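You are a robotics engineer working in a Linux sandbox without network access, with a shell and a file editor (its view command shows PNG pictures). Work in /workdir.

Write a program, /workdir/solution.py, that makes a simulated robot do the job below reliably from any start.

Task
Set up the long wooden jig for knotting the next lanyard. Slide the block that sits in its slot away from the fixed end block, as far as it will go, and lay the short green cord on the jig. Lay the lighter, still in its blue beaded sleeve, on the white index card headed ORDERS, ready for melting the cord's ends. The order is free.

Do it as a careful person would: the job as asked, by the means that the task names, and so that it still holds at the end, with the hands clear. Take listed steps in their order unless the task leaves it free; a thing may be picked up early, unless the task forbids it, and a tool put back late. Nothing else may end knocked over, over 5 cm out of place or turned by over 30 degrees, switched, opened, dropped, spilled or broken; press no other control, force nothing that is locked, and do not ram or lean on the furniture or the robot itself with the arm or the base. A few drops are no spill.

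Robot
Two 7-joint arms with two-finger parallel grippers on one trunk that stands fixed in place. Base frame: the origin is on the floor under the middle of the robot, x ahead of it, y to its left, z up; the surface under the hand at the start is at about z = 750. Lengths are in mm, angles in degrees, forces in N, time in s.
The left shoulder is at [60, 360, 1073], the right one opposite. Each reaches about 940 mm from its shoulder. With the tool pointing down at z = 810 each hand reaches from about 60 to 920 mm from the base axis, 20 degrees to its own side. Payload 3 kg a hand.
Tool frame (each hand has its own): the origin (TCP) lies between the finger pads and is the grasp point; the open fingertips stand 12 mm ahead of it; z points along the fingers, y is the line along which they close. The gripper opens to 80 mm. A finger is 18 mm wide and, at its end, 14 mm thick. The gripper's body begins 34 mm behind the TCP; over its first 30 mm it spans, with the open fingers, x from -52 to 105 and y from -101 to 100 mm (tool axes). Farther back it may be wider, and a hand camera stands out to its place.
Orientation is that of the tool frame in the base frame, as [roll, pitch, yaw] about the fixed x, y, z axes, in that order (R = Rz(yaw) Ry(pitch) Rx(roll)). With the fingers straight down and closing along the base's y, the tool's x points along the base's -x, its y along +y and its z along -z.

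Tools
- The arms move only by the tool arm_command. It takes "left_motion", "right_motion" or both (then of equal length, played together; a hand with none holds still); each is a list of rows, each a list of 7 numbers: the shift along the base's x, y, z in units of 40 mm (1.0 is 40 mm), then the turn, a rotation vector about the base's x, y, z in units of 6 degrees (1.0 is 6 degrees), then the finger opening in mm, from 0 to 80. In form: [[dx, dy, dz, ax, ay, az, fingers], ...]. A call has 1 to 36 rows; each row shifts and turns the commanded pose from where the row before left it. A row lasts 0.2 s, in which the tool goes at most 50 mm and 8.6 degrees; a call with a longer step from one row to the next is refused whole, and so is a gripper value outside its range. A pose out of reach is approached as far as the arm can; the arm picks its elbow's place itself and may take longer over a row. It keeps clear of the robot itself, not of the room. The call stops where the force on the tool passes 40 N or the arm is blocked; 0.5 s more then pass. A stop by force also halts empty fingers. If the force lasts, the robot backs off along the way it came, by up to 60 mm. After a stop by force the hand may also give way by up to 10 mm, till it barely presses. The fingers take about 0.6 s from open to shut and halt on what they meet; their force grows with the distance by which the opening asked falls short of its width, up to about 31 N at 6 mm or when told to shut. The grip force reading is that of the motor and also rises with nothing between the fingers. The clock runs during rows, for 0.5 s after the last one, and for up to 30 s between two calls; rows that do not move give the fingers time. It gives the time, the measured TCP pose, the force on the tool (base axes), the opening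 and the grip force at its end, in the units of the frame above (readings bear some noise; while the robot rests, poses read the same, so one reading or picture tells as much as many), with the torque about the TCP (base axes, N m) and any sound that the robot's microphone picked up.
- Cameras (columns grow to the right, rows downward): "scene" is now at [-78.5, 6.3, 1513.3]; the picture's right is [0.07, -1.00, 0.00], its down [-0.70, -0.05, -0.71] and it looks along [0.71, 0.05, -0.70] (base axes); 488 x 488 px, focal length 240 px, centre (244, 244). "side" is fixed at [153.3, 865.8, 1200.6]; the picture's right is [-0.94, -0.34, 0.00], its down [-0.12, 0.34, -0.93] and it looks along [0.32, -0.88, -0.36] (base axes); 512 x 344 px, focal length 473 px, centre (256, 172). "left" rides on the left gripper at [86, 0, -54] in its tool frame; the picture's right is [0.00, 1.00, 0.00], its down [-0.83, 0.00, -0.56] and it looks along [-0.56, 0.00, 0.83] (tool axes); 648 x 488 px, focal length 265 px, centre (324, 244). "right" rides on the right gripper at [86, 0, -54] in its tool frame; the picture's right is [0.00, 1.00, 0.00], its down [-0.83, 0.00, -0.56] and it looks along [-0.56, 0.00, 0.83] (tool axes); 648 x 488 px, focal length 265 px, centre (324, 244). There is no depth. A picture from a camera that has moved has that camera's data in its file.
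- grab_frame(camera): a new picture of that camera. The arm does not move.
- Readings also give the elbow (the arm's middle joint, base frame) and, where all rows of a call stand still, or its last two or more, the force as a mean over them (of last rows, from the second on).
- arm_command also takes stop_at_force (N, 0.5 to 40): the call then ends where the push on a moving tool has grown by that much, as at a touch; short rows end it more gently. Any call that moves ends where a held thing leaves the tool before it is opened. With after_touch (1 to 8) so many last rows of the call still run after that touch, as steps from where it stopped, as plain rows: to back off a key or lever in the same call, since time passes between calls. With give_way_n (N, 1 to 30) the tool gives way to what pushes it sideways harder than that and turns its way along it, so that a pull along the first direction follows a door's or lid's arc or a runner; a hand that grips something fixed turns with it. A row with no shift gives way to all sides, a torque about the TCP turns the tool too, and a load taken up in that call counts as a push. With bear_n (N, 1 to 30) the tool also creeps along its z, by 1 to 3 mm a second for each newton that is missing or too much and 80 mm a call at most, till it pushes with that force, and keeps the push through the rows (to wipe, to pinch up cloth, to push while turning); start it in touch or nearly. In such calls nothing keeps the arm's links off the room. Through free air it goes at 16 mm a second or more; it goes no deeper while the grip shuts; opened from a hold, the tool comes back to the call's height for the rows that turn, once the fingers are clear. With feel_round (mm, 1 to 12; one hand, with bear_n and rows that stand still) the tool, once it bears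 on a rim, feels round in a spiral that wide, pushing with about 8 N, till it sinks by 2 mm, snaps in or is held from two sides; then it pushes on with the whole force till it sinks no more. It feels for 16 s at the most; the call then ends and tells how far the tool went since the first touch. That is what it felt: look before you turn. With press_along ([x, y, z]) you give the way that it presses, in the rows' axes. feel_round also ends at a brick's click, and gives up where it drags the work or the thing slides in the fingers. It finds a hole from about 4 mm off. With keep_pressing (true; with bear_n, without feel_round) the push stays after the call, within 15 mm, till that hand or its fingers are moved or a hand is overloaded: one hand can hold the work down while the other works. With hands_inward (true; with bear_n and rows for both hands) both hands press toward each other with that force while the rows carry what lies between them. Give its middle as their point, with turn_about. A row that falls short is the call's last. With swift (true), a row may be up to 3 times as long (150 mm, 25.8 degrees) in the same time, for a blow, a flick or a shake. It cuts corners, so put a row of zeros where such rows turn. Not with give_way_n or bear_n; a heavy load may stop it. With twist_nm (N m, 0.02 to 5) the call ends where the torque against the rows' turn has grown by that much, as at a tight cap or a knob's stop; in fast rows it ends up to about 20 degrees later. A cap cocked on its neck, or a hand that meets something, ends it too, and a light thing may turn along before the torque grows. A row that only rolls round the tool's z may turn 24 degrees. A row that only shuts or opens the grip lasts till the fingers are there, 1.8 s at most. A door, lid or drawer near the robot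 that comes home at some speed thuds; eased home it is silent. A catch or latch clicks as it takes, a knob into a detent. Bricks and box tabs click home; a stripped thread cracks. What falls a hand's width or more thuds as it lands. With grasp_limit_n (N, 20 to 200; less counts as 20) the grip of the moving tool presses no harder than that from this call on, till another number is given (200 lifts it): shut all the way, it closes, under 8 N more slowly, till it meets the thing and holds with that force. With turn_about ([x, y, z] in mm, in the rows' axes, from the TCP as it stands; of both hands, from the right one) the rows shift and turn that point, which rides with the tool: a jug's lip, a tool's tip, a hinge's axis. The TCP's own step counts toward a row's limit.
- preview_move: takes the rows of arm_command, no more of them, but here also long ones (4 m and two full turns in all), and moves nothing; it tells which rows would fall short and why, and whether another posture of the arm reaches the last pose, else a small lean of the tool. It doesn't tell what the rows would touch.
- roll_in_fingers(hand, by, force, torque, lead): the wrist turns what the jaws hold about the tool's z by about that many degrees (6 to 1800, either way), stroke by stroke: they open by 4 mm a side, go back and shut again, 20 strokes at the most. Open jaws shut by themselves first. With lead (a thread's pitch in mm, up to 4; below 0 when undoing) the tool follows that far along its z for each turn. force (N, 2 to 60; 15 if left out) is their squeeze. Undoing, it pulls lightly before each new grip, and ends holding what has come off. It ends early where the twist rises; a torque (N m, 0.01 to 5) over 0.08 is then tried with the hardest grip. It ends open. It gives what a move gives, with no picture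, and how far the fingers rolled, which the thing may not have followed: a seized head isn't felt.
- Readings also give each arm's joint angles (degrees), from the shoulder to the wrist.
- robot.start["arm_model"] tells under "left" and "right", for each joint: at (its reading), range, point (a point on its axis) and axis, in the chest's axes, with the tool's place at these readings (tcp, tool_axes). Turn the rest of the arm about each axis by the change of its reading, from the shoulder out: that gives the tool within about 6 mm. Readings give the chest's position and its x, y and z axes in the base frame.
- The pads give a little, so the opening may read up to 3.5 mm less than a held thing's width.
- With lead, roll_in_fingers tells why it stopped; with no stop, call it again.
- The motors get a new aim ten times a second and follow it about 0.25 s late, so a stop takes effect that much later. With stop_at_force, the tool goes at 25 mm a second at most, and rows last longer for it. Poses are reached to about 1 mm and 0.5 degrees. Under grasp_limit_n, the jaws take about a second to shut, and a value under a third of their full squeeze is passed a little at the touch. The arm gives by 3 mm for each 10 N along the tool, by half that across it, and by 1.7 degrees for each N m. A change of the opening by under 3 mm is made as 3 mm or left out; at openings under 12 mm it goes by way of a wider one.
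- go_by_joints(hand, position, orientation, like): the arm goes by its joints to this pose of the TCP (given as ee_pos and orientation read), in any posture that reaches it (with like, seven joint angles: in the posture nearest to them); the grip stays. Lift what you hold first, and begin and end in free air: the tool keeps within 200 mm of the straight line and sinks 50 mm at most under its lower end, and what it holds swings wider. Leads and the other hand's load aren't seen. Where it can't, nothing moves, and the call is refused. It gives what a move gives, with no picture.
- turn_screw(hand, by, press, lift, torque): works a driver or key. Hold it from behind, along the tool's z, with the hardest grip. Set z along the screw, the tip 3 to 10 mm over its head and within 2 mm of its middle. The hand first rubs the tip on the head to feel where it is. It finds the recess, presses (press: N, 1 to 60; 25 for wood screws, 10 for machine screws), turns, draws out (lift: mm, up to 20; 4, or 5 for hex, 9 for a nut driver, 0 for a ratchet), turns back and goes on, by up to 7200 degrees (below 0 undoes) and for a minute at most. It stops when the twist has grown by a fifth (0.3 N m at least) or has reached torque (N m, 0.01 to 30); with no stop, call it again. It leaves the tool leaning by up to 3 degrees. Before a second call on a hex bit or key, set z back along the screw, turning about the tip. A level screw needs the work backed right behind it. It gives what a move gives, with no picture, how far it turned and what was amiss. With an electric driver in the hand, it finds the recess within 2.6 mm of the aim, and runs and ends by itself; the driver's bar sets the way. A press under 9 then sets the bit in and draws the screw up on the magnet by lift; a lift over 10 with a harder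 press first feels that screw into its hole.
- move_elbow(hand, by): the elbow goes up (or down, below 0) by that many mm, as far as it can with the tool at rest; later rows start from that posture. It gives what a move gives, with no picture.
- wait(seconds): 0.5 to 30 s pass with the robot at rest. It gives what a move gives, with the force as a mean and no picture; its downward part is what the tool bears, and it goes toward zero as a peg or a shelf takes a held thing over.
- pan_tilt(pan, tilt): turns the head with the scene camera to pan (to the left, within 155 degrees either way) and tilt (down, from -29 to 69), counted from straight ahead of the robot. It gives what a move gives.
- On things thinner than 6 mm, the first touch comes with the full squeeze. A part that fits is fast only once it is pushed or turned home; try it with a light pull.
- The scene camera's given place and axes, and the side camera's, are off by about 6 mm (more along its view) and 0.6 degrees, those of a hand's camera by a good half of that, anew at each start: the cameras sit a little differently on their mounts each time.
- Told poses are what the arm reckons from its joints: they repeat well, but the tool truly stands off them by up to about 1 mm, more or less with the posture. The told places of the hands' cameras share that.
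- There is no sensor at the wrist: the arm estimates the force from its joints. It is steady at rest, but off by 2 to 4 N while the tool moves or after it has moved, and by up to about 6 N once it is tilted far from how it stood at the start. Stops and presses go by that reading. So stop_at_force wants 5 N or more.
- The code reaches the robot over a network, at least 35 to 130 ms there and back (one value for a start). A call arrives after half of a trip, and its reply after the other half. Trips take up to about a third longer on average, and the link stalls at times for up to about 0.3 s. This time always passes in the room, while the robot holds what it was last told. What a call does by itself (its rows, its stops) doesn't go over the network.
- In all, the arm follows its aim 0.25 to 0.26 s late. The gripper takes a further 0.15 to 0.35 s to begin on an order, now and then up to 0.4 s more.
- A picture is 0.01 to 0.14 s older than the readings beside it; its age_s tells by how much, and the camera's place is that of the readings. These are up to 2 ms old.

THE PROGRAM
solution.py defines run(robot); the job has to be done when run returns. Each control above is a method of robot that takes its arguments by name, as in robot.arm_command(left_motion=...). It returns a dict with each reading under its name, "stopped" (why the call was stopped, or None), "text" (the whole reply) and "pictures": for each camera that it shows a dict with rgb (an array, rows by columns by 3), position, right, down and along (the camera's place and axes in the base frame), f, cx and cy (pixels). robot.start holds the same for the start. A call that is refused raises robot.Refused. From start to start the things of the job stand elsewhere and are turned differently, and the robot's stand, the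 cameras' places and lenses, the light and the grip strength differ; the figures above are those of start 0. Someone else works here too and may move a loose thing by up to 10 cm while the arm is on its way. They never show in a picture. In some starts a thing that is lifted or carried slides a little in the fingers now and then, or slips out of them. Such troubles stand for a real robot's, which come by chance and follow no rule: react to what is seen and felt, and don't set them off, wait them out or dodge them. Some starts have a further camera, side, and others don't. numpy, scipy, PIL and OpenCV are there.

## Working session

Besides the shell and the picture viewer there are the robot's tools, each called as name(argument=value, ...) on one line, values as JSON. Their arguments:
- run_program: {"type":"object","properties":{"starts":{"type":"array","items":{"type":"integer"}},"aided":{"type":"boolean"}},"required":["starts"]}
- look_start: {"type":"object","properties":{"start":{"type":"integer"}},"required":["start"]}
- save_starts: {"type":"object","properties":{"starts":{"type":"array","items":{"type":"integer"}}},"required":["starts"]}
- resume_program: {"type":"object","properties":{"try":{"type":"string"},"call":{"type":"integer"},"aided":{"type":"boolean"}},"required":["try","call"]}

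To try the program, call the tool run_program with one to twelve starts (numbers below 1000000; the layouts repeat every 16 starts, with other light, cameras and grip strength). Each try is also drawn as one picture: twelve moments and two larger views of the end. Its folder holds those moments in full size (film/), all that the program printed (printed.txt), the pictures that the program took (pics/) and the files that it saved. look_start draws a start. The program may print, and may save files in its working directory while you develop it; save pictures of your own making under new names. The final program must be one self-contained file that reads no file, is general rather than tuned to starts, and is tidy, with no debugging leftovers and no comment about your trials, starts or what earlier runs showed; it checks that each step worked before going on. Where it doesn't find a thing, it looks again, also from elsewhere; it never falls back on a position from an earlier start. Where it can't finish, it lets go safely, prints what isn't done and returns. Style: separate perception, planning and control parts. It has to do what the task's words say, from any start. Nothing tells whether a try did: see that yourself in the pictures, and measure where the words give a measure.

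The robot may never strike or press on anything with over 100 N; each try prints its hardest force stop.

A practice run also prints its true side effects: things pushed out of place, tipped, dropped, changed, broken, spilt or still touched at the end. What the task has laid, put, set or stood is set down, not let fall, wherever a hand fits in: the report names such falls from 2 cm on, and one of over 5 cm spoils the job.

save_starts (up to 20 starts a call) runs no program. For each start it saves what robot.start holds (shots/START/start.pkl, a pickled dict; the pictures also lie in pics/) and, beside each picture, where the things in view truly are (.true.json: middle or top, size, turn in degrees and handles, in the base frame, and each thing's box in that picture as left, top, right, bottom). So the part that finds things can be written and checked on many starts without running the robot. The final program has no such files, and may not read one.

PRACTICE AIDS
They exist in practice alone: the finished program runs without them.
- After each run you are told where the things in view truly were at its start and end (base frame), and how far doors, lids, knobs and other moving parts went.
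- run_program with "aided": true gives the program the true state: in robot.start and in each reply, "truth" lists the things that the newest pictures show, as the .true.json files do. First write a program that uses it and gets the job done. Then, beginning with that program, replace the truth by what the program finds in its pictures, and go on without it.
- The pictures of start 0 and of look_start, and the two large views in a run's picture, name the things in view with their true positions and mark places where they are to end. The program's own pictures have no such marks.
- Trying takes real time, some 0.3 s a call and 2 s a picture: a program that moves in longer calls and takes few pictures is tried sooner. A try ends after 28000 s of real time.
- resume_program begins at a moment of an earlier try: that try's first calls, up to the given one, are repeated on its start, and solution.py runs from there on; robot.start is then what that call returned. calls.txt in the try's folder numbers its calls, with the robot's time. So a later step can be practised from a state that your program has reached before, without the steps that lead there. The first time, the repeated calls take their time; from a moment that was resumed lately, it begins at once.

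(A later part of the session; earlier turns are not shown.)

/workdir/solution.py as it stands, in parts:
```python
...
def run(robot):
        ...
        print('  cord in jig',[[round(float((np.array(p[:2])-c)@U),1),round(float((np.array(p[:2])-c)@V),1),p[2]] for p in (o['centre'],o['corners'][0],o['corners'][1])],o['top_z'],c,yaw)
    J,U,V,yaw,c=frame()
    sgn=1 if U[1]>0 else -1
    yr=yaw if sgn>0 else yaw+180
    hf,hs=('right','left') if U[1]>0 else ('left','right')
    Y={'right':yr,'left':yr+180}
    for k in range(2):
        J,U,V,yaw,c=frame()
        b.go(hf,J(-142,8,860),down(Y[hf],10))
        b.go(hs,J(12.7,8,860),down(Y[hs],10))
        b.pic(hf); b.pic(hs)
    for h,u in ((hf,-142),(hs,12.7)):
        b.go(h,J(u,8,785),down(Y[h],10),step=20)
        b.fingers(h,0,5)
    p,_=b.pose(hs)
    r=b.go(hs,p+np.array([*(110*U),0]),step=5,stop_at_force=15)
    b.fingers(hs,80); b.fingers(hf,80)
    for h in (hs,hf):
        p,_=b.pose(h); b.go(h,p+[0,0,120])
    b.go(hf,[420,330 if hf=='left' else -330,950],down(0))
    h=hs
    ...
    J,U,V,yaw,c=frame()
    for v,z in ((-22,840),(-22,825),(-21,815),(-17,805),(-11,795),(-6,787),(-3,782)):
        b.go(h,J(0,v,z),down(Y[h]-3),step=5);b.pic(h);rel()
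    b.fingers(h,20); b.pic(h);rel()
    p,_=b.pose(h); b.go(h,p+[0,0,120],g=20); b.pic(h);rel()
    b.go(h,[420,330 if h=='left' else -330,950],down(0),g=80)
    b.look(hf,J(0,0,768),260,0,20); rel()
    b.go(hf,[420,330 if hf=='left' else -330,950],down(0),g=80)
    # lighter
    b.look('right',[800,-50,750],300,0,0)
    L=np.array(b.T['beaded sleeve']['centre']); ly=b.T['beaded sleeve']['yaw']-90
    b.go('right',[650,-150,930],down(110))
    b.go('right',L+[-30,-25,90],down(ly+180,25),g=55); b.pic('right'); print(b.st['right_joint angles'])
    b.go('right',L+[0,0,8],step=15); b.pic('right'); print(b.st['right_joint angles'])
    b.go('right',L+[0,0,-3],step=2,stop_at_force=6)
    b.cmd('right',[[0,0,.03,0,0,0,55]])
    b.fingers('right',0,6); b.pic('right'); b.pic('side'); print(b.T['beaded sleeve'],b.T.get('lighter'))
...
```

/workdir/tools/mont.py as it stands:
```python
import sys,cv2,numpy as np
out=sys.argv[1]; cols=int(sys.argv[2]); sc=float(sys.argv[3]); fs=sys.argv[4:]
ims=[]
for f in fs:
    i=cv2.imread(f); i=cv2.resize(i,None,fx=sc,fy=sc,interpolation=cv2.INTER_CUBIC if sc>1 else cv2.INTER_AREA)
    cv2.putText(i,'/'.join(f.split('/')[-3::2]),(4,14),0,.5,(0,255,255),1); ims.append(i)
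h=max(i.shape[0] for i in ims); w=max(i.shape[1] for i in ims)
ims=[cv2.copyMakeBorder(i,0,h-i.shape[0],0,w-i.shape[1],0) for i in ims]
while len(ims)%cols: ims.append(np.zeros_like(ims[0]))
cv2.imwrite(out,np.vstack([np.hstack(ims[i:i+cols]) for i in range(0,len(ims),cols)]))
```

run_program(starts=[11,5], aided=true)

```text
start 11: the program ran to its end; ended at 96 s after 72 calls; force stops 3, the hardest at 51 N; side effects: none; picture: runs/004_start11/film.png
truly, at the start (base frame, mm): index card middle [632.0, 380.0, 751.0], turned -54.0 degrees; sliding block middle [487.0, -24.0, 780.0], slid to 0.0 (shut 0.0, open 102.0); paracord offcut middle [632.0, 99.0, 752.0]; bracelet jig middle [496.0, -36.0, 780.0], turned 93.0 degrees; paracord middle [753.0, -65.0, 753.0]; black plunger middle [724.0, -421.0, 756.0], slid to -0.0 (shut 0.0, open 4.0); cord lock middle [735.0, -419.0, 756.0], turned -75.0 degrees; candle lid middle [900.0, -150.0, 791.0], turned -90.0 degrees; candle tin middle [900.0, -150.0, 771.0], turned -90.0 degrees; bead middle [900.0, -255.0, 755.0], turned -90.0 degrees; beaded sleeve middle [825.0, -1.0, 758.0], turned 130.0 degrees; paracord middle [730.0, 403.0, 753.0]; bead middle [945.0, -275.0, 755.0], turned -90.0 degrees
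truly, at the end (base frame, mm): lighter middle [654.0, 104.0, 758.0], turned 130.0 degrees; index card middle [632.0, 380.0, 751.0], turned -54.0 degrees; sliding block middle [392.0, -15.0, 780.0], slid to -0.0 (shut 0.0, open 102.0); paracord offcut middle [419.0, -25.0, 786.0]; bracelet jig middle [401.0, -27.0, 780.0], turned 92.0 degrees; beaded sleeve middle [650.0, 100.0, 758.0], turned 130.0 degrees; gas lever middle [674.0, 130.0, 758.0], slid to -0.0 (shut 0.0, open 3.0); spark wheel middle [680.0, 129.0, 758.0], turned to 0.0 degrees (shut 0.0, open 360.0); paracord middle [753.0, -65.0, 753.0]; right sunglasses arm middle [861.0, 156.0, 773.0], turned to 0.0 degrees (shut 0.0, open 90.0); left sunglasses arm middle [846.0, 277.0, 773.0], turned to -0.0 degrees (shut 0.0, open 82.0); sunglasses middle [920.0, 226.0, 771.0], turned -82.0 degrees; paracord middle [730.0, 403.0, 753.0]; sports drink bottle middle [983.0, 83.0, 852.0], turned -110.0 degrees; bottle cap middle [983.0, 83.0, 950.0], turned -110.0 degrees; candle lid middle [900.0, -150.0, 791.0], turned -90.0 degrees
truly, parts that move: sliding block slides from 0 (shut) to 102 (open) mm: 0 at the start, 0 to 0 on the way, -0 at the end; black plunger slides from 0 (shut) to 4 (open) mm: -0 at the start, -0 to -0 on the way, -0 at the end; right sunglasses arm turns from 0 (shut) to 90 (open) degrees: 0 at the start, 0 to 0 on the way, 0 at the end; left sunglasses arm turns from 0 (shut) to 82 (open) degrees: -0 at the start, -0 to -0 on the way, -0 at the end; gas lever slides from 0 (shut) to 3 (open) mm: -0 at the start, -0 to -0 on the way, -0 at the end; spark wheel turns from 0 (shut) to 360 (open) degrees: 0 at the start, 0 to 0 on the way, 0 at the end; pepper dial turns from 0 (shut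) to 90 (open) degrees: 90 at the start, 90 to 90 on the way, 90 at the end; salt dial turns from 0 (shut) to 90 (open) degrees: 0 at the start, 0 to 0 on the way, 0 at the end
5.2, -54.6, 34.9, -172.0]
right 79.8 [824.7, -1.5, 764.8] [180.0, -24.7, 39.9] F [0.3, -0.9, -0.2] w 55.1 0.0 stopped in row 7 (right hand): the force on the tool passed its limit at 40 N (the readings are from after the stop); the commanded pose is now the measured one []
[1.7, 82.7, 44.3, 51.6, -52.3, 36.8, -179.5]
right 81.1 [825.5, -1.7, 765.0] [180.0, -24.7, 39.9] F [-0.5, 0.2, -0.4] w 55.1 0.1 stopped in row 3 (right hand): the force on the tool changed by as much as was asked; the commanded pose now lies on the row's line, as far along as the tool got []
right 82.7 [825.4, -0.5, 765.8] [-180.0, -24.8, 39.9] F [-0.2, -1.3, -0.5] w 55.1 0.0 None []
right 84.9 [825.4, -0.5, 765.7] [-180.0, -24.8, 39.9] F [-0.2, -1.1, -0.6] w 27.7 29.7 None []
{'name': 'beaded sleeve', 'centre': [825.0, -1.0, 758.0], 'size': [29.0, 16.0, 69.0], 'yaw': 130.0, 'tilt': 90, 'foot_top_z': [750.0, 766.0]} {'name': 'lighter', 'centre': [829.0, 3.0, 758.0], 'size': [24.0, 12.0, 76.0], 'yaw': 130.0, 'tilt': 90, 'foot_top_z': [752.0, 764.0]}
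right 86.5 [793.8, -21.0, 802.9] [179.9, -24.8, 39.9] F [-1.6, 0.5, -2.9] w 27.7 29.4 None []
{'name': 'beaded sleeve', 'centre': [794.0, -21.0, 796.0], 'size': [29.0, 16.0, 69.0], 'yaw': 130.0, 'tilt': 90, 'foot_top_z': [787.0, 804.0]} {'name': 'lighter', 'centre': [798.0, -18.0, 796.0], 'size': [24.0, 12.0, 76.0], 'yaw': 130.0, 'tilt': 90, 'foot_top_z': [790.0, 802.0]}
right 88.7 [650.5, 99.5, 803.6] [179.9, -24.8, 39.9] F [-0.4, 0.9, 0.3] w 27.7 29.0 None []
{'name': 'beaded sleeve', 'centre': [650.0, 100.0, 796.0], 'size': [29.0, 16.0, 69.0], 'yaw': 130.0, 'tilt': 90, 'foot_top_z': [787.0, 804.0]} {'name': 'lighter', 'centre': [654.0, 103.0, 796.0], 'size': [24.0, 12.0, 76.0], 'yaw': 130.0, 'tilt': 90, 'foot_top_z': [790.0, 802.0]}
right 92.5 [650.5, 100.3, 765.6] [-180.0, -24.8, 39.9] F [-1.0, -0.1, 0.9] w 27.7 29.3 stopped in row 15 (right hand): the force on the tool changed by as much as was asked; the commanded pose now lies on the row's line, as far along as the tool got []
right 94.5 [650.4, 100.3, 765.7] [-180.0, -24.8, 39.9] F [-1.2, -0.3, 0.6] w 54.7 0.0 None []
right 96.0 [639.9, 89.8, 850.2] [179.9, -24.8, 39.9] F [-0.6, -1.3, -1.9] w 54.7 0.2 None []
{'name': 'beaded sleeve', 'centre': [650.0, 100.0, 758.0], 'size': [29.0, 16.0, 69.0], 'yaw': 130.0, 'tilt': 90, 'foot_top_z': [750.0, 766.0]} {'name': 'lighter', 'centre': [654.0, 104.0, 758.0], 'size': [24.0, 12.0, 76.0], 'yaw': 130.0, 'tilt': 90, 'foot_top_z': [752.0, 764.0]}

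start 5: the program ran to its end; ended at 94 s after 72 calls; force stops 3, the hardest at 56 N; side effects: none; picture: runs/004_start5/film.png
truly, at the start (base frame, mm): index card middle [639.0, 414.0, 751.0], turned -117.0 degrees; sliding block middle [473.0, -49.0, 780.0], slid to 0.0 (shut 0.0, open 102.0); paracord offcut middle [632.0, 49.0, 752.0]; bracelet jig middle [467.0, -35.0, 780.0], turned -99.0 degrees; paracord middle [730.0, 353.0, 753.0]; paracord middle [753.0, -115.0, 753.0]; shaker lid middle [806.0, 398.0, 831.0], turned -70.0 degrees; shaker lid middle [777.0, 435.0, 831.0], turned -52.0 degrees; pepper dial middle [776.0, 436.0, 830.0], turned to 90.0 degrees (shut 0.0, open 90.0); salt dial middle [807.0, 398.0, 830.0], turned to 0.0 degrees (shut 0.0, open 90.0); salt shaker middle [806.0, 398.0, 791.0], turned -70.0 degrees; pepper shaker middle [777.0, 435.0, 791.0], turned -52.0 degrees; left sunglasses arm middle [846.0, 226.0, 773.0], turned to -0.0 degrees (shut 0.0, open 82.0); beaded sleeve middle [825.0, -51.0, 758.0], turned 130.0 degrees; candle lid middle [900.0, -200.0, 791.0], turned -90.0 degrees; right sunglasses arm middle [861.0, 106.0, 773.0], turned to 0.0 degrees (shut 0.0, open 90.0)
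truly, at the end (base frame, mm): lighter middle [654.0, 104.0, 758.0], turned 130.0 degrees; index card middle [639.0, 414.0, 751.0], turned -117.0 degrees; sliding block middle [478.0, -48.0, 780.0], slid to 0.0 (shut 0.0, open 102.0); paracord offcut middle [459.0, -34.0, 786.0]; bracelet jig middle [472.0, -34.0, 780.0], turned -99.0 degrees; beaded sleeve middle [650.0, 100.0, 758.0], turned 130.0 degrees; gas lever middle [674.0, 130.0, 758.0], slid to -0.0 (shut 0.0, open 3.0); spark wheel middle [680.0, 129.0, 758.0], turned to -0.0 degrees (shut 0.0, open 360.0); right sunglasses arm middle [861.0, 106.0, 773.0], turned to 0.0 degrees (shut 0.0, open 90.0); paracord middle [753.0, -115.0, 753.0]; left sunglasses arm middle [846.0, 226.0, 773.0], turned to -0.0 degrees (shut 0.0, open 82.0); paracord middle [730.0, 353.0, 753.0]; sunglasses middle [920.0, 176.0, 771.0], turned -82.0 degrees; sports drink bottle middle [983.0, 33.0, 852.0], turned -110.0 degrees; shaker lid middle [806.0, 398.0, 831.0], turned -70.0 degrees; salt dial middle [807.0, 398.0, 830.0], turned to 0.0 degrees (shut 0.0, open 90.0)
truly, parts that move: sliding block slides from 0 (shut) to 102 (open) mm: 0 at the start, 0 to 0.1 on the way, 0 at the end; pepper dial turns from 0 (shut) to 90 (open) degrees: 90 at the start, 90 to 90 on the way, 90 at the end; salt dial turns from 0 (shut) to 90 (open) degrees: 0 at the start, 0 to 0 on the way, 0 at the end; left sunglasses arm turns from 0 (shut) to 82 (open) degrees: -0 at the start, -0 to -0 on the way, -0 at the end; right sunglasses arm turns from 0 (shut) to 90 (open) degrees: 0 at the start, 0 to 0 on the way, 0 at the end; black plunger slides from 0 (shut) to 4 (open) mm: -0 at the start, -0 to -0 on the way, -0 at the end;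 gas lever slides from 0 (shut) to 3 (open) mm: -0 at the start, -0 to -0 on the way, -0 at the end; spark wheel turns from 0 (shut) to 360 (open) degrees: 0 at the start, 0 to 0 on the way, -0 at the end
 -69.8] F [1.8, 2.2, -1.5] w 79.7 0.1 None []
right 76.1 [796.1, -77.6, 847.4] [180.0, -25.0, 39.9] F [-1.1, 1.8, -0.1] w 54.5 0.1 None []
[-14.2, 62.5, 44.4, 81.5, -50.5, 31.1, -176.0]
right 78.2 [823.8, -51.1, 765.8] [-179.9, -25.0, 39.6] F [-0.4, 1.4, 0.3] w 54.5 0.1 None []
[-4.7, 77.1, 41.1, 62.6, -49.9, 31.7, -180.1]
right 79.8 [824.9, -51.1, 764.0] [-180.0, -25.0, 39.6] F [-0.3, 1.1, 0.9] w 54.5 0.0 stopped in row 4 (right hand): the force on the tool changed by as much as was asked; the commanded pose now lies on the row's line, as far along as the tool got []
right 80.5 [824.9, -51.0, 764.9] [-180.0, -25.0, 39.6] F [-0.1, 0.6, 0.2] w 54.5 0.0 None []
right 82.9 [824.9, -51.1, 765.0] [-180.0, -25.0, 39.6] F [-0.2, 0.7, 0.1] w 27.5 41.1 None []
{'name': 'beaded sleeve', 'centre': [825.0, -51.0, 758.0], 'size': [29.0, 16.0, 69.0], 'yaw': 130.0, 'tilt': 90, 'foot_top_z': [750.0, 766.0]} {'name': 'lighter', 'centre': [829.0, -47.0, 758.0], 'size': [24.0, 12.0, 76.0], 'yaw': 130.0, 'tilt': 90, 'foot_top_z': [752.0, 764.0]}
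right 84.5 [794.8, -71.3, 802.8] [-180.0, -25.0, 39.6] F [1.1, 1.4, -0.9] w 27.5 40.2 None []
{'name': 'beaded sleeve', 'centre': [795.0, -71.0, 796.0], 'size': [29.0, 16.0, 69.0], 'yaw': 130.0, 'tilt': 90, 'foot_top_z': [788.0, 804.0]} {'name': 'lighter', 'centre': [799.0, -68.0, 796.0], 'size': [24.0, 12.0, 76.0], 'yaw': 130.0, 'tilt': 90, 'foot_top_z': [790.0, 802.0]}
right 87.0 [650.1, 99.7, 803.3] [179.9, -25.0, 39.6] F [0.7, 1.4, -0.9] w 27.5 40.4 None []
{'name': 'beaded sleeve', 'centre': [650.0, 100.0, 796.0], 'size': [29.0, 16.0, 69.0], 'yaw': 130.0, 'tilt': 90, 'foot_top_z': [788.0, 804.0]} {'name': 'lighter', 'centre': [654.0, 104.0, 796.0], 'size': [24.0, 12.0, 76.0], 'yaw': 130.0, 'tilt': 90, 'foot_top_z': [790.0, 802.0]}
right 91.0 [650.1, 100.4, 765.2] [180.0, -25.1, 39.6] F [0.6, 0.7, 1.0] w 27.5 41.2 stopped in row 16 (right hand): the force on the tool changed by as much as was asked; the commanded pose now lies on the row's line, as far along as the tool got []
right 92.7 [650.1, 100.3, 765.2] [180.0, -25.1, 39.6] F [0.4, 0.6, 0.7] w 55.6 0.1 None []
right 94.1 [640.1, 90.0, 849.4] [180.0, -25.1, 39.6] F [0.9, 1.6, -0.4] w 55.6 0.0 None []
{'name': 'beaded sleeve', 'centre': [650.0, 100.0, 758.0], 'size': [29.0, 16.0, 69.0], 'yaw': 130.0, 'tilt': 90, 'foot_top_z': [750.0, 766.0]} {'name': 'lighter', 'centre': [654.0, 104.0, 758.0], 'size': [24.0, 12.0, 76.0], 'yaw': 130.0, 'tilt': 90, 'foot_top_z': [752.0, 764.0]}
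```

```bash
cd /workdir; for r in 004_start11 004_start5; do cut -c1-210 runs/$r/printed.txt | head -24; echo; done
```

```text
right 3.0 [495.5, -178.3, 859.5] [180.0, -10.0, -86.7] F [-0.1, -1.2, -0.6] w 79.9 0.0 None []
left 5.9 [485.6, -10.7, 870.3] [179.8, -9.7, 97.4] F [0.6, 1.5, 1.2] w 79.9 0.0 None []
right 7.8 [401.8, -169.5, 859.9] [-179.9, -10.0, -87.0] F [-0.3, -0.7, -1.6] w 79.9 0.1 None []
left 8.8 [440.5, -12.3, 865.6] [179.8, -9.5, 95.2] F [0.5, -1.4, 1.4] w 79.9 0.0 None []
right 10.7 [401.9, -169.4, 784.5] [179.9, -10.0, -86.9] F [-0.5, -0.8, 1.3] w 79.9 0.0 None []
right 12.7 [402.0, -169.4, 784.6] [-180.0, -10.0, -87.4] F [-1.6, -0.8, 5.0] w 50.8 28.3 None []
left 13.7 [432.0, -13.5, 847.8] [179.9, -10.1, 94.6] F [-0.1, -1.5, 1.0] w 79.9 0.1 None []
left 16.3 [432.1, -13.5, 847.9] [179.9, -10.1, 94.7] F [-0.1, -1.5, 1.0] w 0.0 23.1 None []
left 21.3 [432.6, 97.3, 847.9] [179.9, -10.0, 94.7] F [0.6, -1.3, 0.2] w 0.0 22.0 None []
left 23.5 [432.6, 97.2, 847.9] [179.9, -10.1, 94.6] F [0.5, -1.1, 0.1] w 79.9 0.1 None []
right 25.3 [402.0, -169.5, 784.3] [-180.0, -10.0, -87.3] F [0.8, -0.5, 0.1] w 79.9 0.0 None []
left 26.5 [432.0, 97.3, 967.9] [179.7, -9.8, 94.6] F [-0.7, -1.0, -0.3] w 79.9 0.0 None []
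right 27.7 [401.6, -169.7, 904.9] [-180.0, -9.9, -87.3] F [-0.6, -0.5, -0.6] w 79.9 0.1 None []
right 30.7 [419.6, -329.9, 950.6] [-179.9, -0.1, -179.9] F [-0.9, 1.8, -2.0] w 79.9 0.1 None []
left 32.5 [624.7, 98.4, 842.5] [-179.8, -0.2, 95.0] F [-0.7, 0.0, -0.3] w 29.9 0.0 None []
left 34.0 [625.7, 99.4, 767.8] [-179.9, 0.0, 95.2] F [-0.6, 0.6, 1.7] w 29.9 0.0 None []
left 35.6 [625.6, 98.5, 762.2] [-179.9, 0.0, 95.2] F [-0.3, 0.2, 1.8] w 29.9 0.2 stopped in row 5 (left hand): the force on the tool changed by as much as was asked; the commanded pose now lies on the row's lin
left 36.4 [625.8, 98.8, 763.4] [-179.9, 0.0, 95.2] F [-0.2, 0.5, 1.4] w 29.9 0.0 None []
left 38.6 [625.7, 98.8, 763.4] [-179.9, 0.0, 95.2] F [-0.3, 0.6, 1.4] w 3.2 29.1 None []
left 40.6 [623.9, 99.2, 861.8] [-179.9, 0.0, 95.2] F [0.2, -0.7, 0.2] w 3.2 28.7 None []
  cord in jig [[118.3, -222.3, 832.0], [3.0, -228.2, 802.0], [230.6, -215.2, 799.0]] 851.0 [405. -27.] 92.0
left 44.6 [427.5, -25.9, 861.5] [179.7, 0.0, 89.8] F [-0.6, -1.0, 0.9] w 3.2 29.2 None []
  cord in jig [[0.3, -21.0, 832.0], [-114.6, -15.0, 801.0], [113.3, -22.0, 798.0]] 850.0 [405. -27.] 92.0
left 46.4 [427.4, -26.7, 840.4] [180.0, 0.0, 90.1] F [-0.2, -1.5, 1.2] w 3.2 28.9 None []

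left 3.2 [496.4, 104.7, 860.0] [-179.8, -9.9, 80.8] F [-0.1, 1.3, -1.3] w 79.9 0.1 None []
right 6.0 [482.6, -60.2, 874.7] [-179.4, -9.2, -106.0] F [1.0, 0.0, -0.4] w 79.9 0.0 None []
left 7.0 [496.4, 104.4, 860.3] [-179.8, -9.8, 81.0] F [0.3, 0.3, -1.5] w 79.9 0.1 None []
right 7.8 [482.8, -60.4, 874.9] [-179.4, -9.1, -106.1] F [0.7, 0.1, -0.3] w 79.9 0.1 None []
left 9.4 [497.1, 104.6, 785.5] [179.8, -10.0, 81.1] F [0.1, -0.2, -0.2] w 79.9 0.0 None []
left 11.4 [497.2, 104.7, 785.0] [179.9, -9.9, 81.0] F [-1.1, 1.5, -0.8] w 50.0 40.6 None []
right 12.4 [480.2, -57.4, 850.7] [-179.7, -9.7, -104.2] F [0.6, 1.1, 1.9] w 79.9 0.1 None []
right 14.6 [480.2, -57.5, 850.8] [-179.7, -9.7, -104.2] F [0.7, 1.1, 1.8] w 0.0 32.3 None []
right 19.8 [464.6, -165.3, 850.9] [-179.7, -9.6, -104.2] F [0.5, 2.8, 1.3] w 0.0 31.9 None []
right 22.2 [464.4, -165.6, 850.8] [-179.7, -9.6, -104.2] F [0.2, 2.0, 1.2] w 79.9 0.0 None []
left 23.9 [497.3, 104.6, 784.8] [179.9, -10.0, 80.9] F [1.5, 2.0, 0.7] w 79.9 0.1 None []
right 25.1 [464.1, -165.3, 971.0] [-179.5, -9.3, -104.2] F [0.6, 2.2, -1.0] w 79.9 0.2 None []
left 26.3 [497.4, 104.6, 905.1] [179.9, -10.0, 80.9] F [-0.5, 1.0, -0.9] w 79.9 0.0 None []
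left 29.5 [418.8, 329.1, 950.9] [-179.8, -0.2, -179.7] F [0.1, 1.6, -0.9] w 79.9 0.1 None []
right 31.7 [625.0, 49.4, 842.4] [179.8, -0.3, -84.8] F [-0.4, 0.9, 0.1] w 30.5 0.1 None []
right 33.2 [625.3, 48.5, 767.6] [179.9, -0.2, -84.8] F [-0.1, 1.5, 1.0] w 30.5 0.1 None []
right 35.0 [625.2, 48.1, 761.9] [179.9, -0.2, -84.8] F [0.0, 2.5, 0.1] w 30.5 0.1 stopped in row 5 (right hand): the force on the tool changed by as much as was asked; the commanded pose now lies on the row's l
right 35.8 [625.1, 48.1, 762.7] [179.9, -0.2, -84.8] F [0.6, 2.7, -1.0] w 30.5 0.0 None []
right 38.2 [625.0, 48.1, 762.7] [179.9, -0.2, -84.8] F [0.5, 2.6, -1.0] w 3.0 41.1 None []
right 40.2 [624.4, 49.2, 861.6] [179.8, -0.2, -84.9] F [-0.2, 1.5, -0.5] w 3.0 41.5 None []
  cord in jig [[-107.7, 142.9, 833.0], [4.2, 171.8, 803.0], [-217.9, 116.3, 800.0]] 851.0 [467. -35.] -99.0
right 43.8 [445.8, -31.8, 861.7] [-179.8, 0.2, -102.0] F [1.2, 1.6, 0.3] w 3.0 41.0 None []
  cord in jig [[0.5, -22.2, 832.0], [-112.9, -15.9, 799.0], [-112.9, -15.9, 799.0]] 851.0 [467. -35.] -99.0
right 45.6 [444.7, -31.6, 840.4] [-179.8, 0.2, -101.9] F [-0.1, 1.2, 1.1] w 3.0 40.9 None []
```

```bash
cd /workdir; sed -i 's/down(Y\[hf\],10)/down(Y[hf],-12)/; s/down(Y\[hs\],10)/down(Y[hs],-12)/; s/down(Y\[h\],10)/down(Y[h],-12)/' solution.py; python3 - <<'E'
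s=open('/workdir/solution.py').read()
s=s[:s.index("    # lighter")]+"    print('-'*1500)\n"
open('/workdir/solution.py','w').write(s)
E
```

```text
(no output)
```

run_program(starts=[11,5], aided=true)

```text
start 11: the program ran to its end; ended at 64 s after 52 calls; force stops 0; side effects: none; picture: runs/005_start11/film.png
truly, at the start (base frame, mm): index card middle [632.0, 380.0, 751.0], turned -54.0 degrees; sliding block middle [487.0, -24.0, 780.0], slid to 0.0 (shut 0.0, open 102.0); paracord offcut middle [632.0, 99.0, 752.0]; bracelet jig middle [496.0, -36.0, 780.0], turned 93.0 degrees; paracord middle [753.0, -65.0, 753.0]; black plunger middle [724.0, -421.0, 756.0], slid to -0.0 (shut 0.0, open 4.0); cord lock middle [735.0, -419.0, 756.0], turned -75.0 degrees; candle lid middle [900.0, -150.0, 791.0], turned -90.0 degrees; candle tin middle [900.0, -150.0, 771.0], turned -90.0 degrees; bead middle [900.0, -255.0, 755.0], turned -90.0 degrees; beaded sleeve middle [825.0, -1.0, 758.0], turned 130.0 degrees; paracord middle [730.0, 403.0, 753.0]; bead middle [945.0, -275.0, 755.0], turned -90.0 degrees
truly, at the end (base frame, mm): index card middle [632.0, 380.0, 751.0], turned -54.0 degrees; sliding block middle [480.0, 77.0, 780.0], slid to 101.6 (shut 0.0, open 102.0); paracord offcut middle [503.0, -32.0, 768.0]; bracelet jig middle [495.0, -36.0, 780.0], turned 93.0 degrees; black plunger middle [724.0, -421.0, 756.0], slid to -0.0 (shut 0.0, open 4.0); paracord middle [730.0, 403.0, 753.0]; cord lock middle [735.0, -419.0, 756.0], turned -75.0 degrees; shaker lid middle [776.0, 486.0, 831.0], turned -52.0 degrees; pepper dial middle [776.0, 486.0, 830.0], turned to 90.0 degrees (shut 0.0, open 90.0); shaker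 lid middle [806.0, 448.0, 831.0], turned -70.0 degrees; salt dial middle [807.0, 448.0, 830.0], turned to 0.0 degrees (shut 0.0, open 90.0); pepper shaker middle [776.0, 486.0, 791.0], turned -52.0 degrees; salt shaker middle [806.0, 448.0, 791.0], turned -70.0 degrees
truly, parts that move: sliding block slides from 0 (shut) to 102 (open) mm: 0 at the start, 0 to 101.6 on the way, 101.6 at the end; black plunger slides from 0 (shut) to 4 (open) mm: -0 at the start, -0 to -0 on the way, -0 at the end; right sunglasses arm turns from 0 (shut) to 90 (open) degrees: 0 at the start, 0 to 0 on the way, 0 at the end; left sunglasses arm turns from 0 (shut) to 82 (open) degrees: -0 at the start, -0 to -0 on the way, -0 at the end; gas lever slides from 0 (shut) to 3 (open) mm: -0 at the start, -0 to -0 on the way, -0 at the end; spark wheel turns from 0 (shut) to 360 (open) degrees: 0 at the start, 0 to 0 on the way, 0 at the end; pepper dial turns from 0 (shut) to 90 (open) degrees: 90 at the start, 90 to 90 on the way, 90 at the end; salt dial turns from 0 (shut) to 90 (open) degrees: 0 at the start, 0 to 0 on the way, 0 at the end
0]] 776.0 [495. -36.] 93.0
left 52.8 [498.0, -36.3, 782.5] [-180.0, 0.3, 89.8] F [1.2, -0.4, 0.6] w 3.2 28.8 None []
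  cord in jig [[-0.3, -6.0, 770.0], [-122.9, -14.6, 768.0], [123.7, -27.5, 768.0]] 772.0 [495. -36.] 93.0
left 54.7 [498.1, -36.3, 782.5] [180.0, 0.4, 89.8] F [1.1, -0.6, 0.6] w 20.2 0.0 None []
  cord in jig [[3.6, -8.2, 768.0], [-122.9, -13.6, 768.0], [126.4, -33.7, 768.0]] 768.0 [495. -36.] 93.0
left 56.0 [498.1, -35.5, 902.5] [180.0, 0.4, 89.8] F [0.1, -1.1, -0.8] w 20.2 0.1 None []
  cord in jig [[3.6, -8.2, 768.0], [-122.9, -13.6, 768.0], [126.4, -33.7, 768.0]] 768.0 [495. -36.] 93.0
left 59.1 [420.2, 330.0, 950.5] [-179.9, -0.1, -179.6] F [1.4, -0.1, 1.5] w 79.9 0.0 None []
right 61.5 [493.8, -35.9, 939.7] [-179.9, -20.0, 179.9] F [-1.0, -1.2, -1.2] w 79.9 0.0 None []
  cord in jig [[3.6, -8.2, 768.0], [-122.9, -13.6, 768.0], [126.4, -33.7, 768.0]] 768.0 [495. -36.] 93.0
right 63.8 [420.4, -331.0, 951.0] [179.6, 0.2, 179.9] F [-1.2, 0.0, -1.0] w 79.9 0.1 None []
------------------------------------------------------------------------------------------------------------------------------------------------------------------------------------------------------------------------------------------------------------------------------------------------------------------------------------------------------------------------------------------------------------------------------------------------------------------------------------------------------------------------------------------------------------------------------------------------------------------------------------------------------------------------------------------------------------------------------------------------------------------------------------------------------------------------------------------------------------------------------------------------------------------------------------------------------------------------------------------------------------------------------------------------------------------------------------------------------------------------------------------------------------------------------------------------------------------------------------------------------------------------------------------------------------------------------------------------------------------------------------------------------------------------------------------------------------------------------------------------------------------------------------------------------------

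start 5: the program ran to its end; ended at 65 s after 52 calls; force stops 0; side effects: none; picture: runs/005_start5/film.png
truly, at the start (base frame, mm): index card middle [639.0, 414.0, 751.0], turned -117.0 degrees; sliding block middle [473.0, -49.0, 780.0], slid to 0.0 (shut 0.0, open 102.0); paracord offcut middle [632.0, 49.0, 752.0]; bracelet jig middle [467.0, -35.0, 780.0], turned -99.0 degrees; paracord middle [730.0, 353.0, 753.0]; paracord middle [753.0, -115.0, 753.0]; shaker lid middle [806.0, 398.0, 831.0], turned -70.0 degrees; shaker lid middle [777.0, 435.0, 831.0], turned -52.0 degrees; pepper dial middle [776.0, 436.0, 830.0], turned to 90.0 degrees (shut 0.0, open 90.0); salt dial middle [807.0, 398.0, 830.0], turned to 0.0 degrees (shut 0.0, open 90.0); salt shaker middle [806.0, 398.0, 791.0], turned -70.0 degrees; pepper shaker middle [777.0, 435.0, 791.0], turned -52.0 degrees; left sunglasses arm middle [846.0, 226.0, 773.0], turned to -0.0 degrees (shut 0.0, open 82.0); beaded sleeve middle [825.0, -51.0, 758.0], turned 130.0 degrees; candle lid middle [900.0, -200.0, 791.0], turned -90.0 degrees; right sunglasses arm middle [861.0, 106.0, 773.0], turned to 0.0 degrees (shut 0.0, open 90.0)
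truly, at the end (base frame, mm): index card middle [639.0, 414.0, 751.0], turned -117.0 degrees; sliding block middle [457.0, -149.0, 780.0], slid to 101.6 (shut 0.0, open 102.0); paracord offcut middle [459.0, -37.0, 768.0]; bracelet jig middle [467.0, -35.0, 780.0], turned -99.0 degrees; paracord middle [730.0, 353.0, 753.0]; black plunger middle [724.0, -472.0, 756.0], slid to -0.0 (shut 0.0, open 4.0); shaker lid middle [777.0, 435.0, 831.0], turned -52.0 degrees; pepper dial middle [776.0, 436.0, 830.0], turned to 90.0 degrees (shut 0.0, open 90.0); cord lock middle [735.0, -469.0, 756.0], turned -75.0 degrees; pepper shaker middle [777.0, 435.0, 791.0], turned -52.0 degrees; shaker lid middle [806.0, 398.0, 831.0], turned -70.0 degrees; salt dial middle [807.0, 398.0, 830.0], turned to 0.0 degrees (shut 0.0, open 90.0); salt shaker middle [806.0, 398.0, 791.0], turned -70.0 degrees; paracord middle [753.0, -115.0, 753.0]
truly, parts that move: sliding block slides from 0 (shut) to 102 (open) mm: 0 at the start, 0 to 101.6 on the way, 101.6 at the end; pepper dial turns from 0 (shut) to 90 (open) degrees: 90 at the start, 90 to 90 on the way, 90 at the end; salt dial turns from 0 (shut) to 90 (open) degrees: 0 at the start, 0 to 0 on the way, 0 at the end; left sunglasses arm turns from 0 (shut) to 82 (open) degrees: -0 at the start, -0 to -0 on the way, -0 at the end; right sunglasses arm turns from 0 (shut) to 90 (open) degrees: 0 at the start, 0 to 0 on the way, 0 at the end; black plunger slides from 0 (shut) to 4 (open) mm: -0 at the start, -0 to -0 on the way, -0 at the end
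] 777.0 [467. -35.] -99.0
right 53.4 [464.7, -34.5, 782.2] [179.9, 0.1, -102.2] F [0.6, 1.5, 0.7] w 2.7 40.5 None []
  cord in jig [[0.9, -5.9, 769.0], [-122.9, -10.4, 768.0], [-122.9, -10.4, 768.0]] 771.0 [467. -35.] -99.0
right 55.3 [464.4, -34.7, 781.9] [179.9, 0.1, -102.2] F [0.6, 1.4, 0.6] w 19.7 0.2 None []
  cord in jig [[3.2, -7.6, 768.0], [-123.1, -9.4, 768.0], [-123.1, -9.4, 768.0]] 768.0 [467. -35.] -99.0
right 56.6 [464.4, -34.6, 901.7] [179.9, 0.2, -102.2] F [1.3, 1.5, 0.1] w 19.7 0.0 None []
  cord in jig [[3.2, -7.6, 768.0], [-123.1, -9.4, 768.0], [-123.1, -9.4, 768.0]] 768.0 [467. -35.] -99.0
right 59.4 [420.4, -330.3, 949.5] [179.9, -0.2, 180.0] F [1.4, 1.9, -1.3] w 79.9 0.1 None []
left 62.0 [465.8, -35.9, 939.0] [179.6, -20.1, -179.9] F [3.3, 1.2, -1.7] w 79.9 0.1 None []
  cord in jig [[3.2, -7.6, 768.0], [-123.1, -9.4, 768.0], [-123.1, -9.4, 768.0]] 768.0 [467. -35.] -99.0
left 64.7 [418.5, 330.8, 949.8] [-179.2, 0.2, 179.7] F [-0.5, 1.1, -0.3] w 79.9 0.0 None []
---------------------------------------------------------------------------------------------------------------------------------------------------------------------------------------------------------------------------------------------------------------------------------------------------------------------------------------------------------------------------------------------------------------------------------------------------------------------------------------------------------------------------------------------------------------------------------------------------------------------------------------------------------------------------------------------------------------------------------------------------------------------------------------------------------------------------------------------------------------------------------------------------------------------------------------------------------------------------------------------------------------------------------------------------------------------------------------------------------------------------------------------------------------------------------------------------------------------------------------------------------------------------------------------------------------------------------------------------------------------------------------------------------------------------------------------------------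---------------------------------------------------------------------------------------------------
```

```bash
cd /workdir; for r in 005_start11 005_start5; do cut -c1-130 runs/$r/printed.txt | sed -n '5,10p;20,50p' | grep -v '^---'; echo; done
```

```text
right 9.3 [495.9, -178.2, 785.5] [180.0, 11.8, -86.8] F [-0.6, 1.6, 0.0] w 79.9 0.1 None []
right 11.5 [495.6, -178.4, 785.4] [-180.0, 11.7, -86.8] F [-0.2, 1.6, 1.5] w 50.0 28.6 None []
left 12.9 [487.8, -23.4, 784.6] [-179.6, 12.4, 92.6] F [-0.4, 0.9, 0.3] w 79.9 0.1 None []
left 14.9 [487.4, -23.3, 784.6] [-179.6, 12.4, 92.7] F [-1.5, 1.5, 0.3] w 49.9 28.7 None []
left 19.9 [481.0, 81.9, 784.6] [-179.8, 12.6, 92.6] F [-0.7, -12.1, -0.9] w 49.7 28.9 None []
left 22.9 [480.8, 79.1, 784.6] [-179.8, 12.5, 92.8] F [-0.6, 0.7, -1.1] w 79.7 0.1 None []
left 40.2 [624.5, 98.8, 862.2] [179.9, -0.2, 95.1] F [-0.4, 0.0, -0.4] w 3.2 28.8 None []
  cord in jig [[127.1, -135.8, 833.0], [12.7, -139.9, 802.0], [240.4, -131.8, 799.0]] 851.0 [495. -36.] 93.0
left 43.4 [516.8, -33.3, 861.5] [-180.0, 0.1, 89.9] F [0.5, 0.1, -0.4] w 3.2 29.0 None []
  cord in jig [[0.1, -18.0, 832.0], [-113.5, -7.1, 801.0], [113.2, -17.9, 798.0]] 850.0 [495. -36.] 93.0
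left 45.2 [516.6, -35.3, 839.5] [-180.0, 0.1, 89.9] F [-1.2, -2.0, 0.9] w 3.2 29.2 None []
  cord in jig [[-1.1, -21.0, 809.0], [-114.9, -14.0, 778.0], [110.7, -26.8, 775.0]] 829.0 [495. -36.] 93.0
left 46.5 [516.7, -35.0, 825.7] [-180.0, 0.1, 89.9] F [-0.8, -1.6, 1.0] w 3.2 29.2 None []
  cord in jig [[-1.1, -21.0, 798.0], [-117.0, -15.9, 768.0], [115.8, -25.1, 768.0]] 815.0 [495. -36.] 93.0
left 47.9 [517.0, -35.3, 814.9] [-180.0, 0.1, 89.9] F [-0.1, -1.5, 0.4] w 3.2 29.1 None []
  cord in jig [[-1.2, -22.0, 791.0], [-121.9, -14.6, 768.0], [119.8, -26.3, 768.0]] 804.0 [495. -36.] 93.0
left 49.2 [511.2, -34.6, 804.7] [-179.9, -0.2, 90.2] F [0.9, -0.4, 1.0] w 3.2 28.5 None []
  cord in jig [[0.1, -17.0, 786.0], [-122.9, -14.6, 768.0], [123.8, -26.5, 768.0]] 794.0 [495. -36.] 93.0
left 50.5 [506.9, -35.6, 795.4] [-179.9, -0.1, 90.3] F [0.6, -0.6, 1.0] w 3.2 28.6 None []
  cord in jig [[-0.6, -12.0, 780.0], [-122.9, -14.6, 768.0], [124.8, -26.6, 768.0]] 785.0 [495. -36.] 93.0
left 51.7 [500.1, -35.4, 786.6] [-179.9, -0.2, 89.8] F [0.4, -0.8, 0.4] w 3.2 29.1 None []
  cord in jig [[-0.4, -7.0, 772.0], [-122.9, -14.6, 768.0], [124.7, -27.6, 768.0]] 776.0 [495. -36.] 93.0
left 52.8 [498.0, -36.3, 782.5] [-180.0, 0.3, 89.8] F [1.2, -0.4, 0.6] w 3.2 28.8 None []
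  cord in jig [[-0.3, -6.0, 770.0], [-122.9, -14.6, 768.0], [123.7, -27.5, 768.0]] 772.0 [495. -36.] 93.0
left 54.7 [498.1, -36.3, 782.5] [180.0, 0.4, 89.8] F [1.1, -0.6, 0.6] w 20.2 0.0 None []
  cord in jig [[3.6, -8.2, 768.0], [-122.9, -13.6, 768.0], [126.4, -33.7, 768.0]] 768.0 [495. -36.] 93.0
left 56.0 [498.1, -35.5, 902.5] [180.0, 0.4, 89.8] F [0.1, -1.1, -0.8] w 20.2 0.1 None []
  cord in jig [[3.6, -8.2, 768.0], [-122.9, -13.6, 768.0], [126.4, -33.7, 768.0]] 768.0 [495. -36.] 93.0
left 59.1 [420.2, 330.0, 950.5] [-179.9, -0.1, -179.6] F [1.4, -0.1, 1.5] w 79.9 0.0 None []
right 61.5 [493.8, -35.9, 939.7] [-179.9, -20.0, 179.9] F [-1.0, -1.2, -1.2] w 79.9 0.0 None []
  cord in jig [[3.6, -8.2, 768.0], [-122.9, -13.6, 768.0], [126.4, -33.7, 768.0]] 768.0 [495. -36.] 93.0
right 63.8 [420.4, -331.0, 951.0] [179.6, 0.2, 179.9] F [-1.2, 0.0, -1.0] w 79.9 0.1 None []

left 9.5 [497.1, 103.6, 785.2] [-179.8, 12.0, 81.2] F [-0.5, 0.1, -0.9] w 79.9 0.1 None []
left 11.5 [497.0, 104.2, 784.8] [-179.8, 12.0, 80.9] F [-1.2, 1.3, 1.0] w 50.0 40.9 None []
right 12.9 [472.4, -49.2, 784.7] [-180.0, 12.1, -99.1] F [-0.3, 0.6, 0.3] w 79.9 0.0 None []
right 14.9 [472.4, -49.5, 784.5] [-179.9, 11.7, -98.6] F [0.4, 1.8, -0.2] w 49.7 40.9 None []
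right 20.1 [456.2, -153.8, 784.8] [-179.9, 11.9, -98.6] F [2.0, 13.7, -0.2] w 49.7 40.7 None []
right 22.8 [456.8, -152.5, 784.6] [-179.9, 11.8, -98.7] F [0.1, 2.3, -0.2] w 79.7 0.0 None []
right 40.6 [624.6, 48.2, 861.9] [179.6, 0.1, -84.9] F [-0.2, 1.1, -1.4] w 3.0 41.1 None []
  cord in jig [[-106.9, 144.1, 832.0], [1.9, 173.4, 797.0], [-217.1, 117.5, 801.0]] 851.0 [467. -35.] -99.0
right 44.2 [445.3, -31.7, 861.9] [-179.7, -0.1, -102.2] F [1.4, 2.0, -1.3] w 3.0 40.9 None []
  cord in jig [[-2.1, -18.6, 828.0], [-111.4, -12.6, 799.0], [-111.4, -12.6, 799.0]] 851.0 [467. -35.] -99.0
right 46.0 [445.1, -31.6, 840.2] [-179.7, -0.1, -102.1] F [0.9, 1.3, 1.0] w 3.0 40.4 None []
  cord in jig [[0.2, -20.2, 811.0], [-111.4, -12.6, 777.0], [-111.4, -12.6, 777.0]] 829.0 [467. -35.] -99.0
right 47.5 [445.9, -30.7, 824.3] [179.7, 0.2, -102.1] F [-0.3, 0.9, 1.1] w 2.7 40.8 None []
  cord in jig [[-0.8, -20.4, 801.0], [-115.7, -11.2, 768.0], [-115.7, -11.2, 768.0]] 818.0 [467. -35.] -99.0
right 48.6 [446.1, -31.8, 815.6] [-179.8, -0.2, -101.8] F [-0.1, 0.7, 1.5] w 2.7 41.0 None []
  cord in jig [[-0.8, -20.4, 796.0], [-118.6, -11.7, 768.0], [-118.6, -11.7, 768.0]] 813.0 [467. -35.] -99.0
right 49.9 [449.6, -32.7, 805.3] [-179.9, -0.1, -101.8] F [0.4, 1.4, 0.8] w 2.7 40.9 None []
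  cord in jig [[-1.1, -18.4, 791.0], [-122.9, -10.4, 768.0], [-122.9, -10.4, 768.0]] 810.0 [467. -35.] -99.0
right 51.2 [456.3, -33.0, 795.0] [179.9, 0.3, -102.3] F [-0.7, 1.9, 1.0] w 2.7 40.7 None []
  cord in jig [[-2.4, -10.5, 788.0], [-122.9, -10.4, 768.0], [-122.9, -10.4, 768.0]] 808.0 [467. -35.] -99.0
right 52.3 [461.1, -34.4, 787.0] [180.0, -0.2, -101.8] F [0.9, 1.4, 1.1] w 2.7 42.0 None []
  cord in jig [[-2.4, 2.7, 772.0], [-122.9, -10.4, 768.0], [-122.9, -10.4, 768.0]] 777.0 [467. -35.] -99.0
right 53.4 [464.7, -34.5, 782.2] [179.9, 0.1, -102.2] F [0.6, 1.5, 0.7] w 2.7 40.5 None []
  cord in jig [[0.9, -5.9, 769.0], [-122.9, -10.4, 768.0], [-122.9, -10.4, 768.0]] 771.0 [467. -35.] -99.0
right 55.3 [464.4, -34.7, 781.9] [179.9, 0.1, -102.2] F [0.6, 1.4, 0.6] w 19.7 0.2 None []
  cord in jig [[3.2, -7.6, 768.0], [-123.1, -9.4, 768.0], [-123.1, -9.4, 768.0]] 768.0 [467. -35.] -99.0
right 56.6 [464.4, -34.6, 901.7] [179.9, 0.2, -102.2] F [1.3, 1.5, 0.1] w 19.7 0.0 None []
  cord in jig [[3.2, -7.6, 768.0], [-123.1, -9.4, 768.0], [-123.1, -9.4, 768.0]] 768.0 [467. -35.] -99.0
right 59.4 [420.4, -330.3, 949.5] [179.9, -0.2, 180.0] F [1.4, 1.9, -1.3] w 79.9 0.1 None []
left 62.0 [465.8, -35.9, 939.0] [179.6, -20.1, -179.9] F [3.3, 1.2, -1.7] w 79.9 0.1 None []
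  cord in jig [[3.2, -7.6, 768.0], [-123.1, -9.4, 768.0], [-123.1, -9.4, 768.0]] 768.0 [467. -35.] -99.0
left 64.7 [418.5, 330.8, 949.8] [-179.2, 0.2, 179.7] F [-0.5, 1.1, -0.3] w 79.9 0.0 None []
```

```bash
cd /workdir/runs/005_start5/pics; f=$(ls *_right.png | tail -12); echo $f; python3 /workdir/tools/mont.py /tmp/a.png 4 0.7 $(echo $f | cut -d' ' -f1-9,11) $(ls *_left.png | tail -1) $(ls ../../005_start11/pics/*_right.png | tail -1)
```

```text
025_right.png 032_right.png 035_right.png 038_right.png 040_right.png 042_right.png 045_right.png 047_right.png 049_right.png 051_right.png 054_right.png 056_right.png
```

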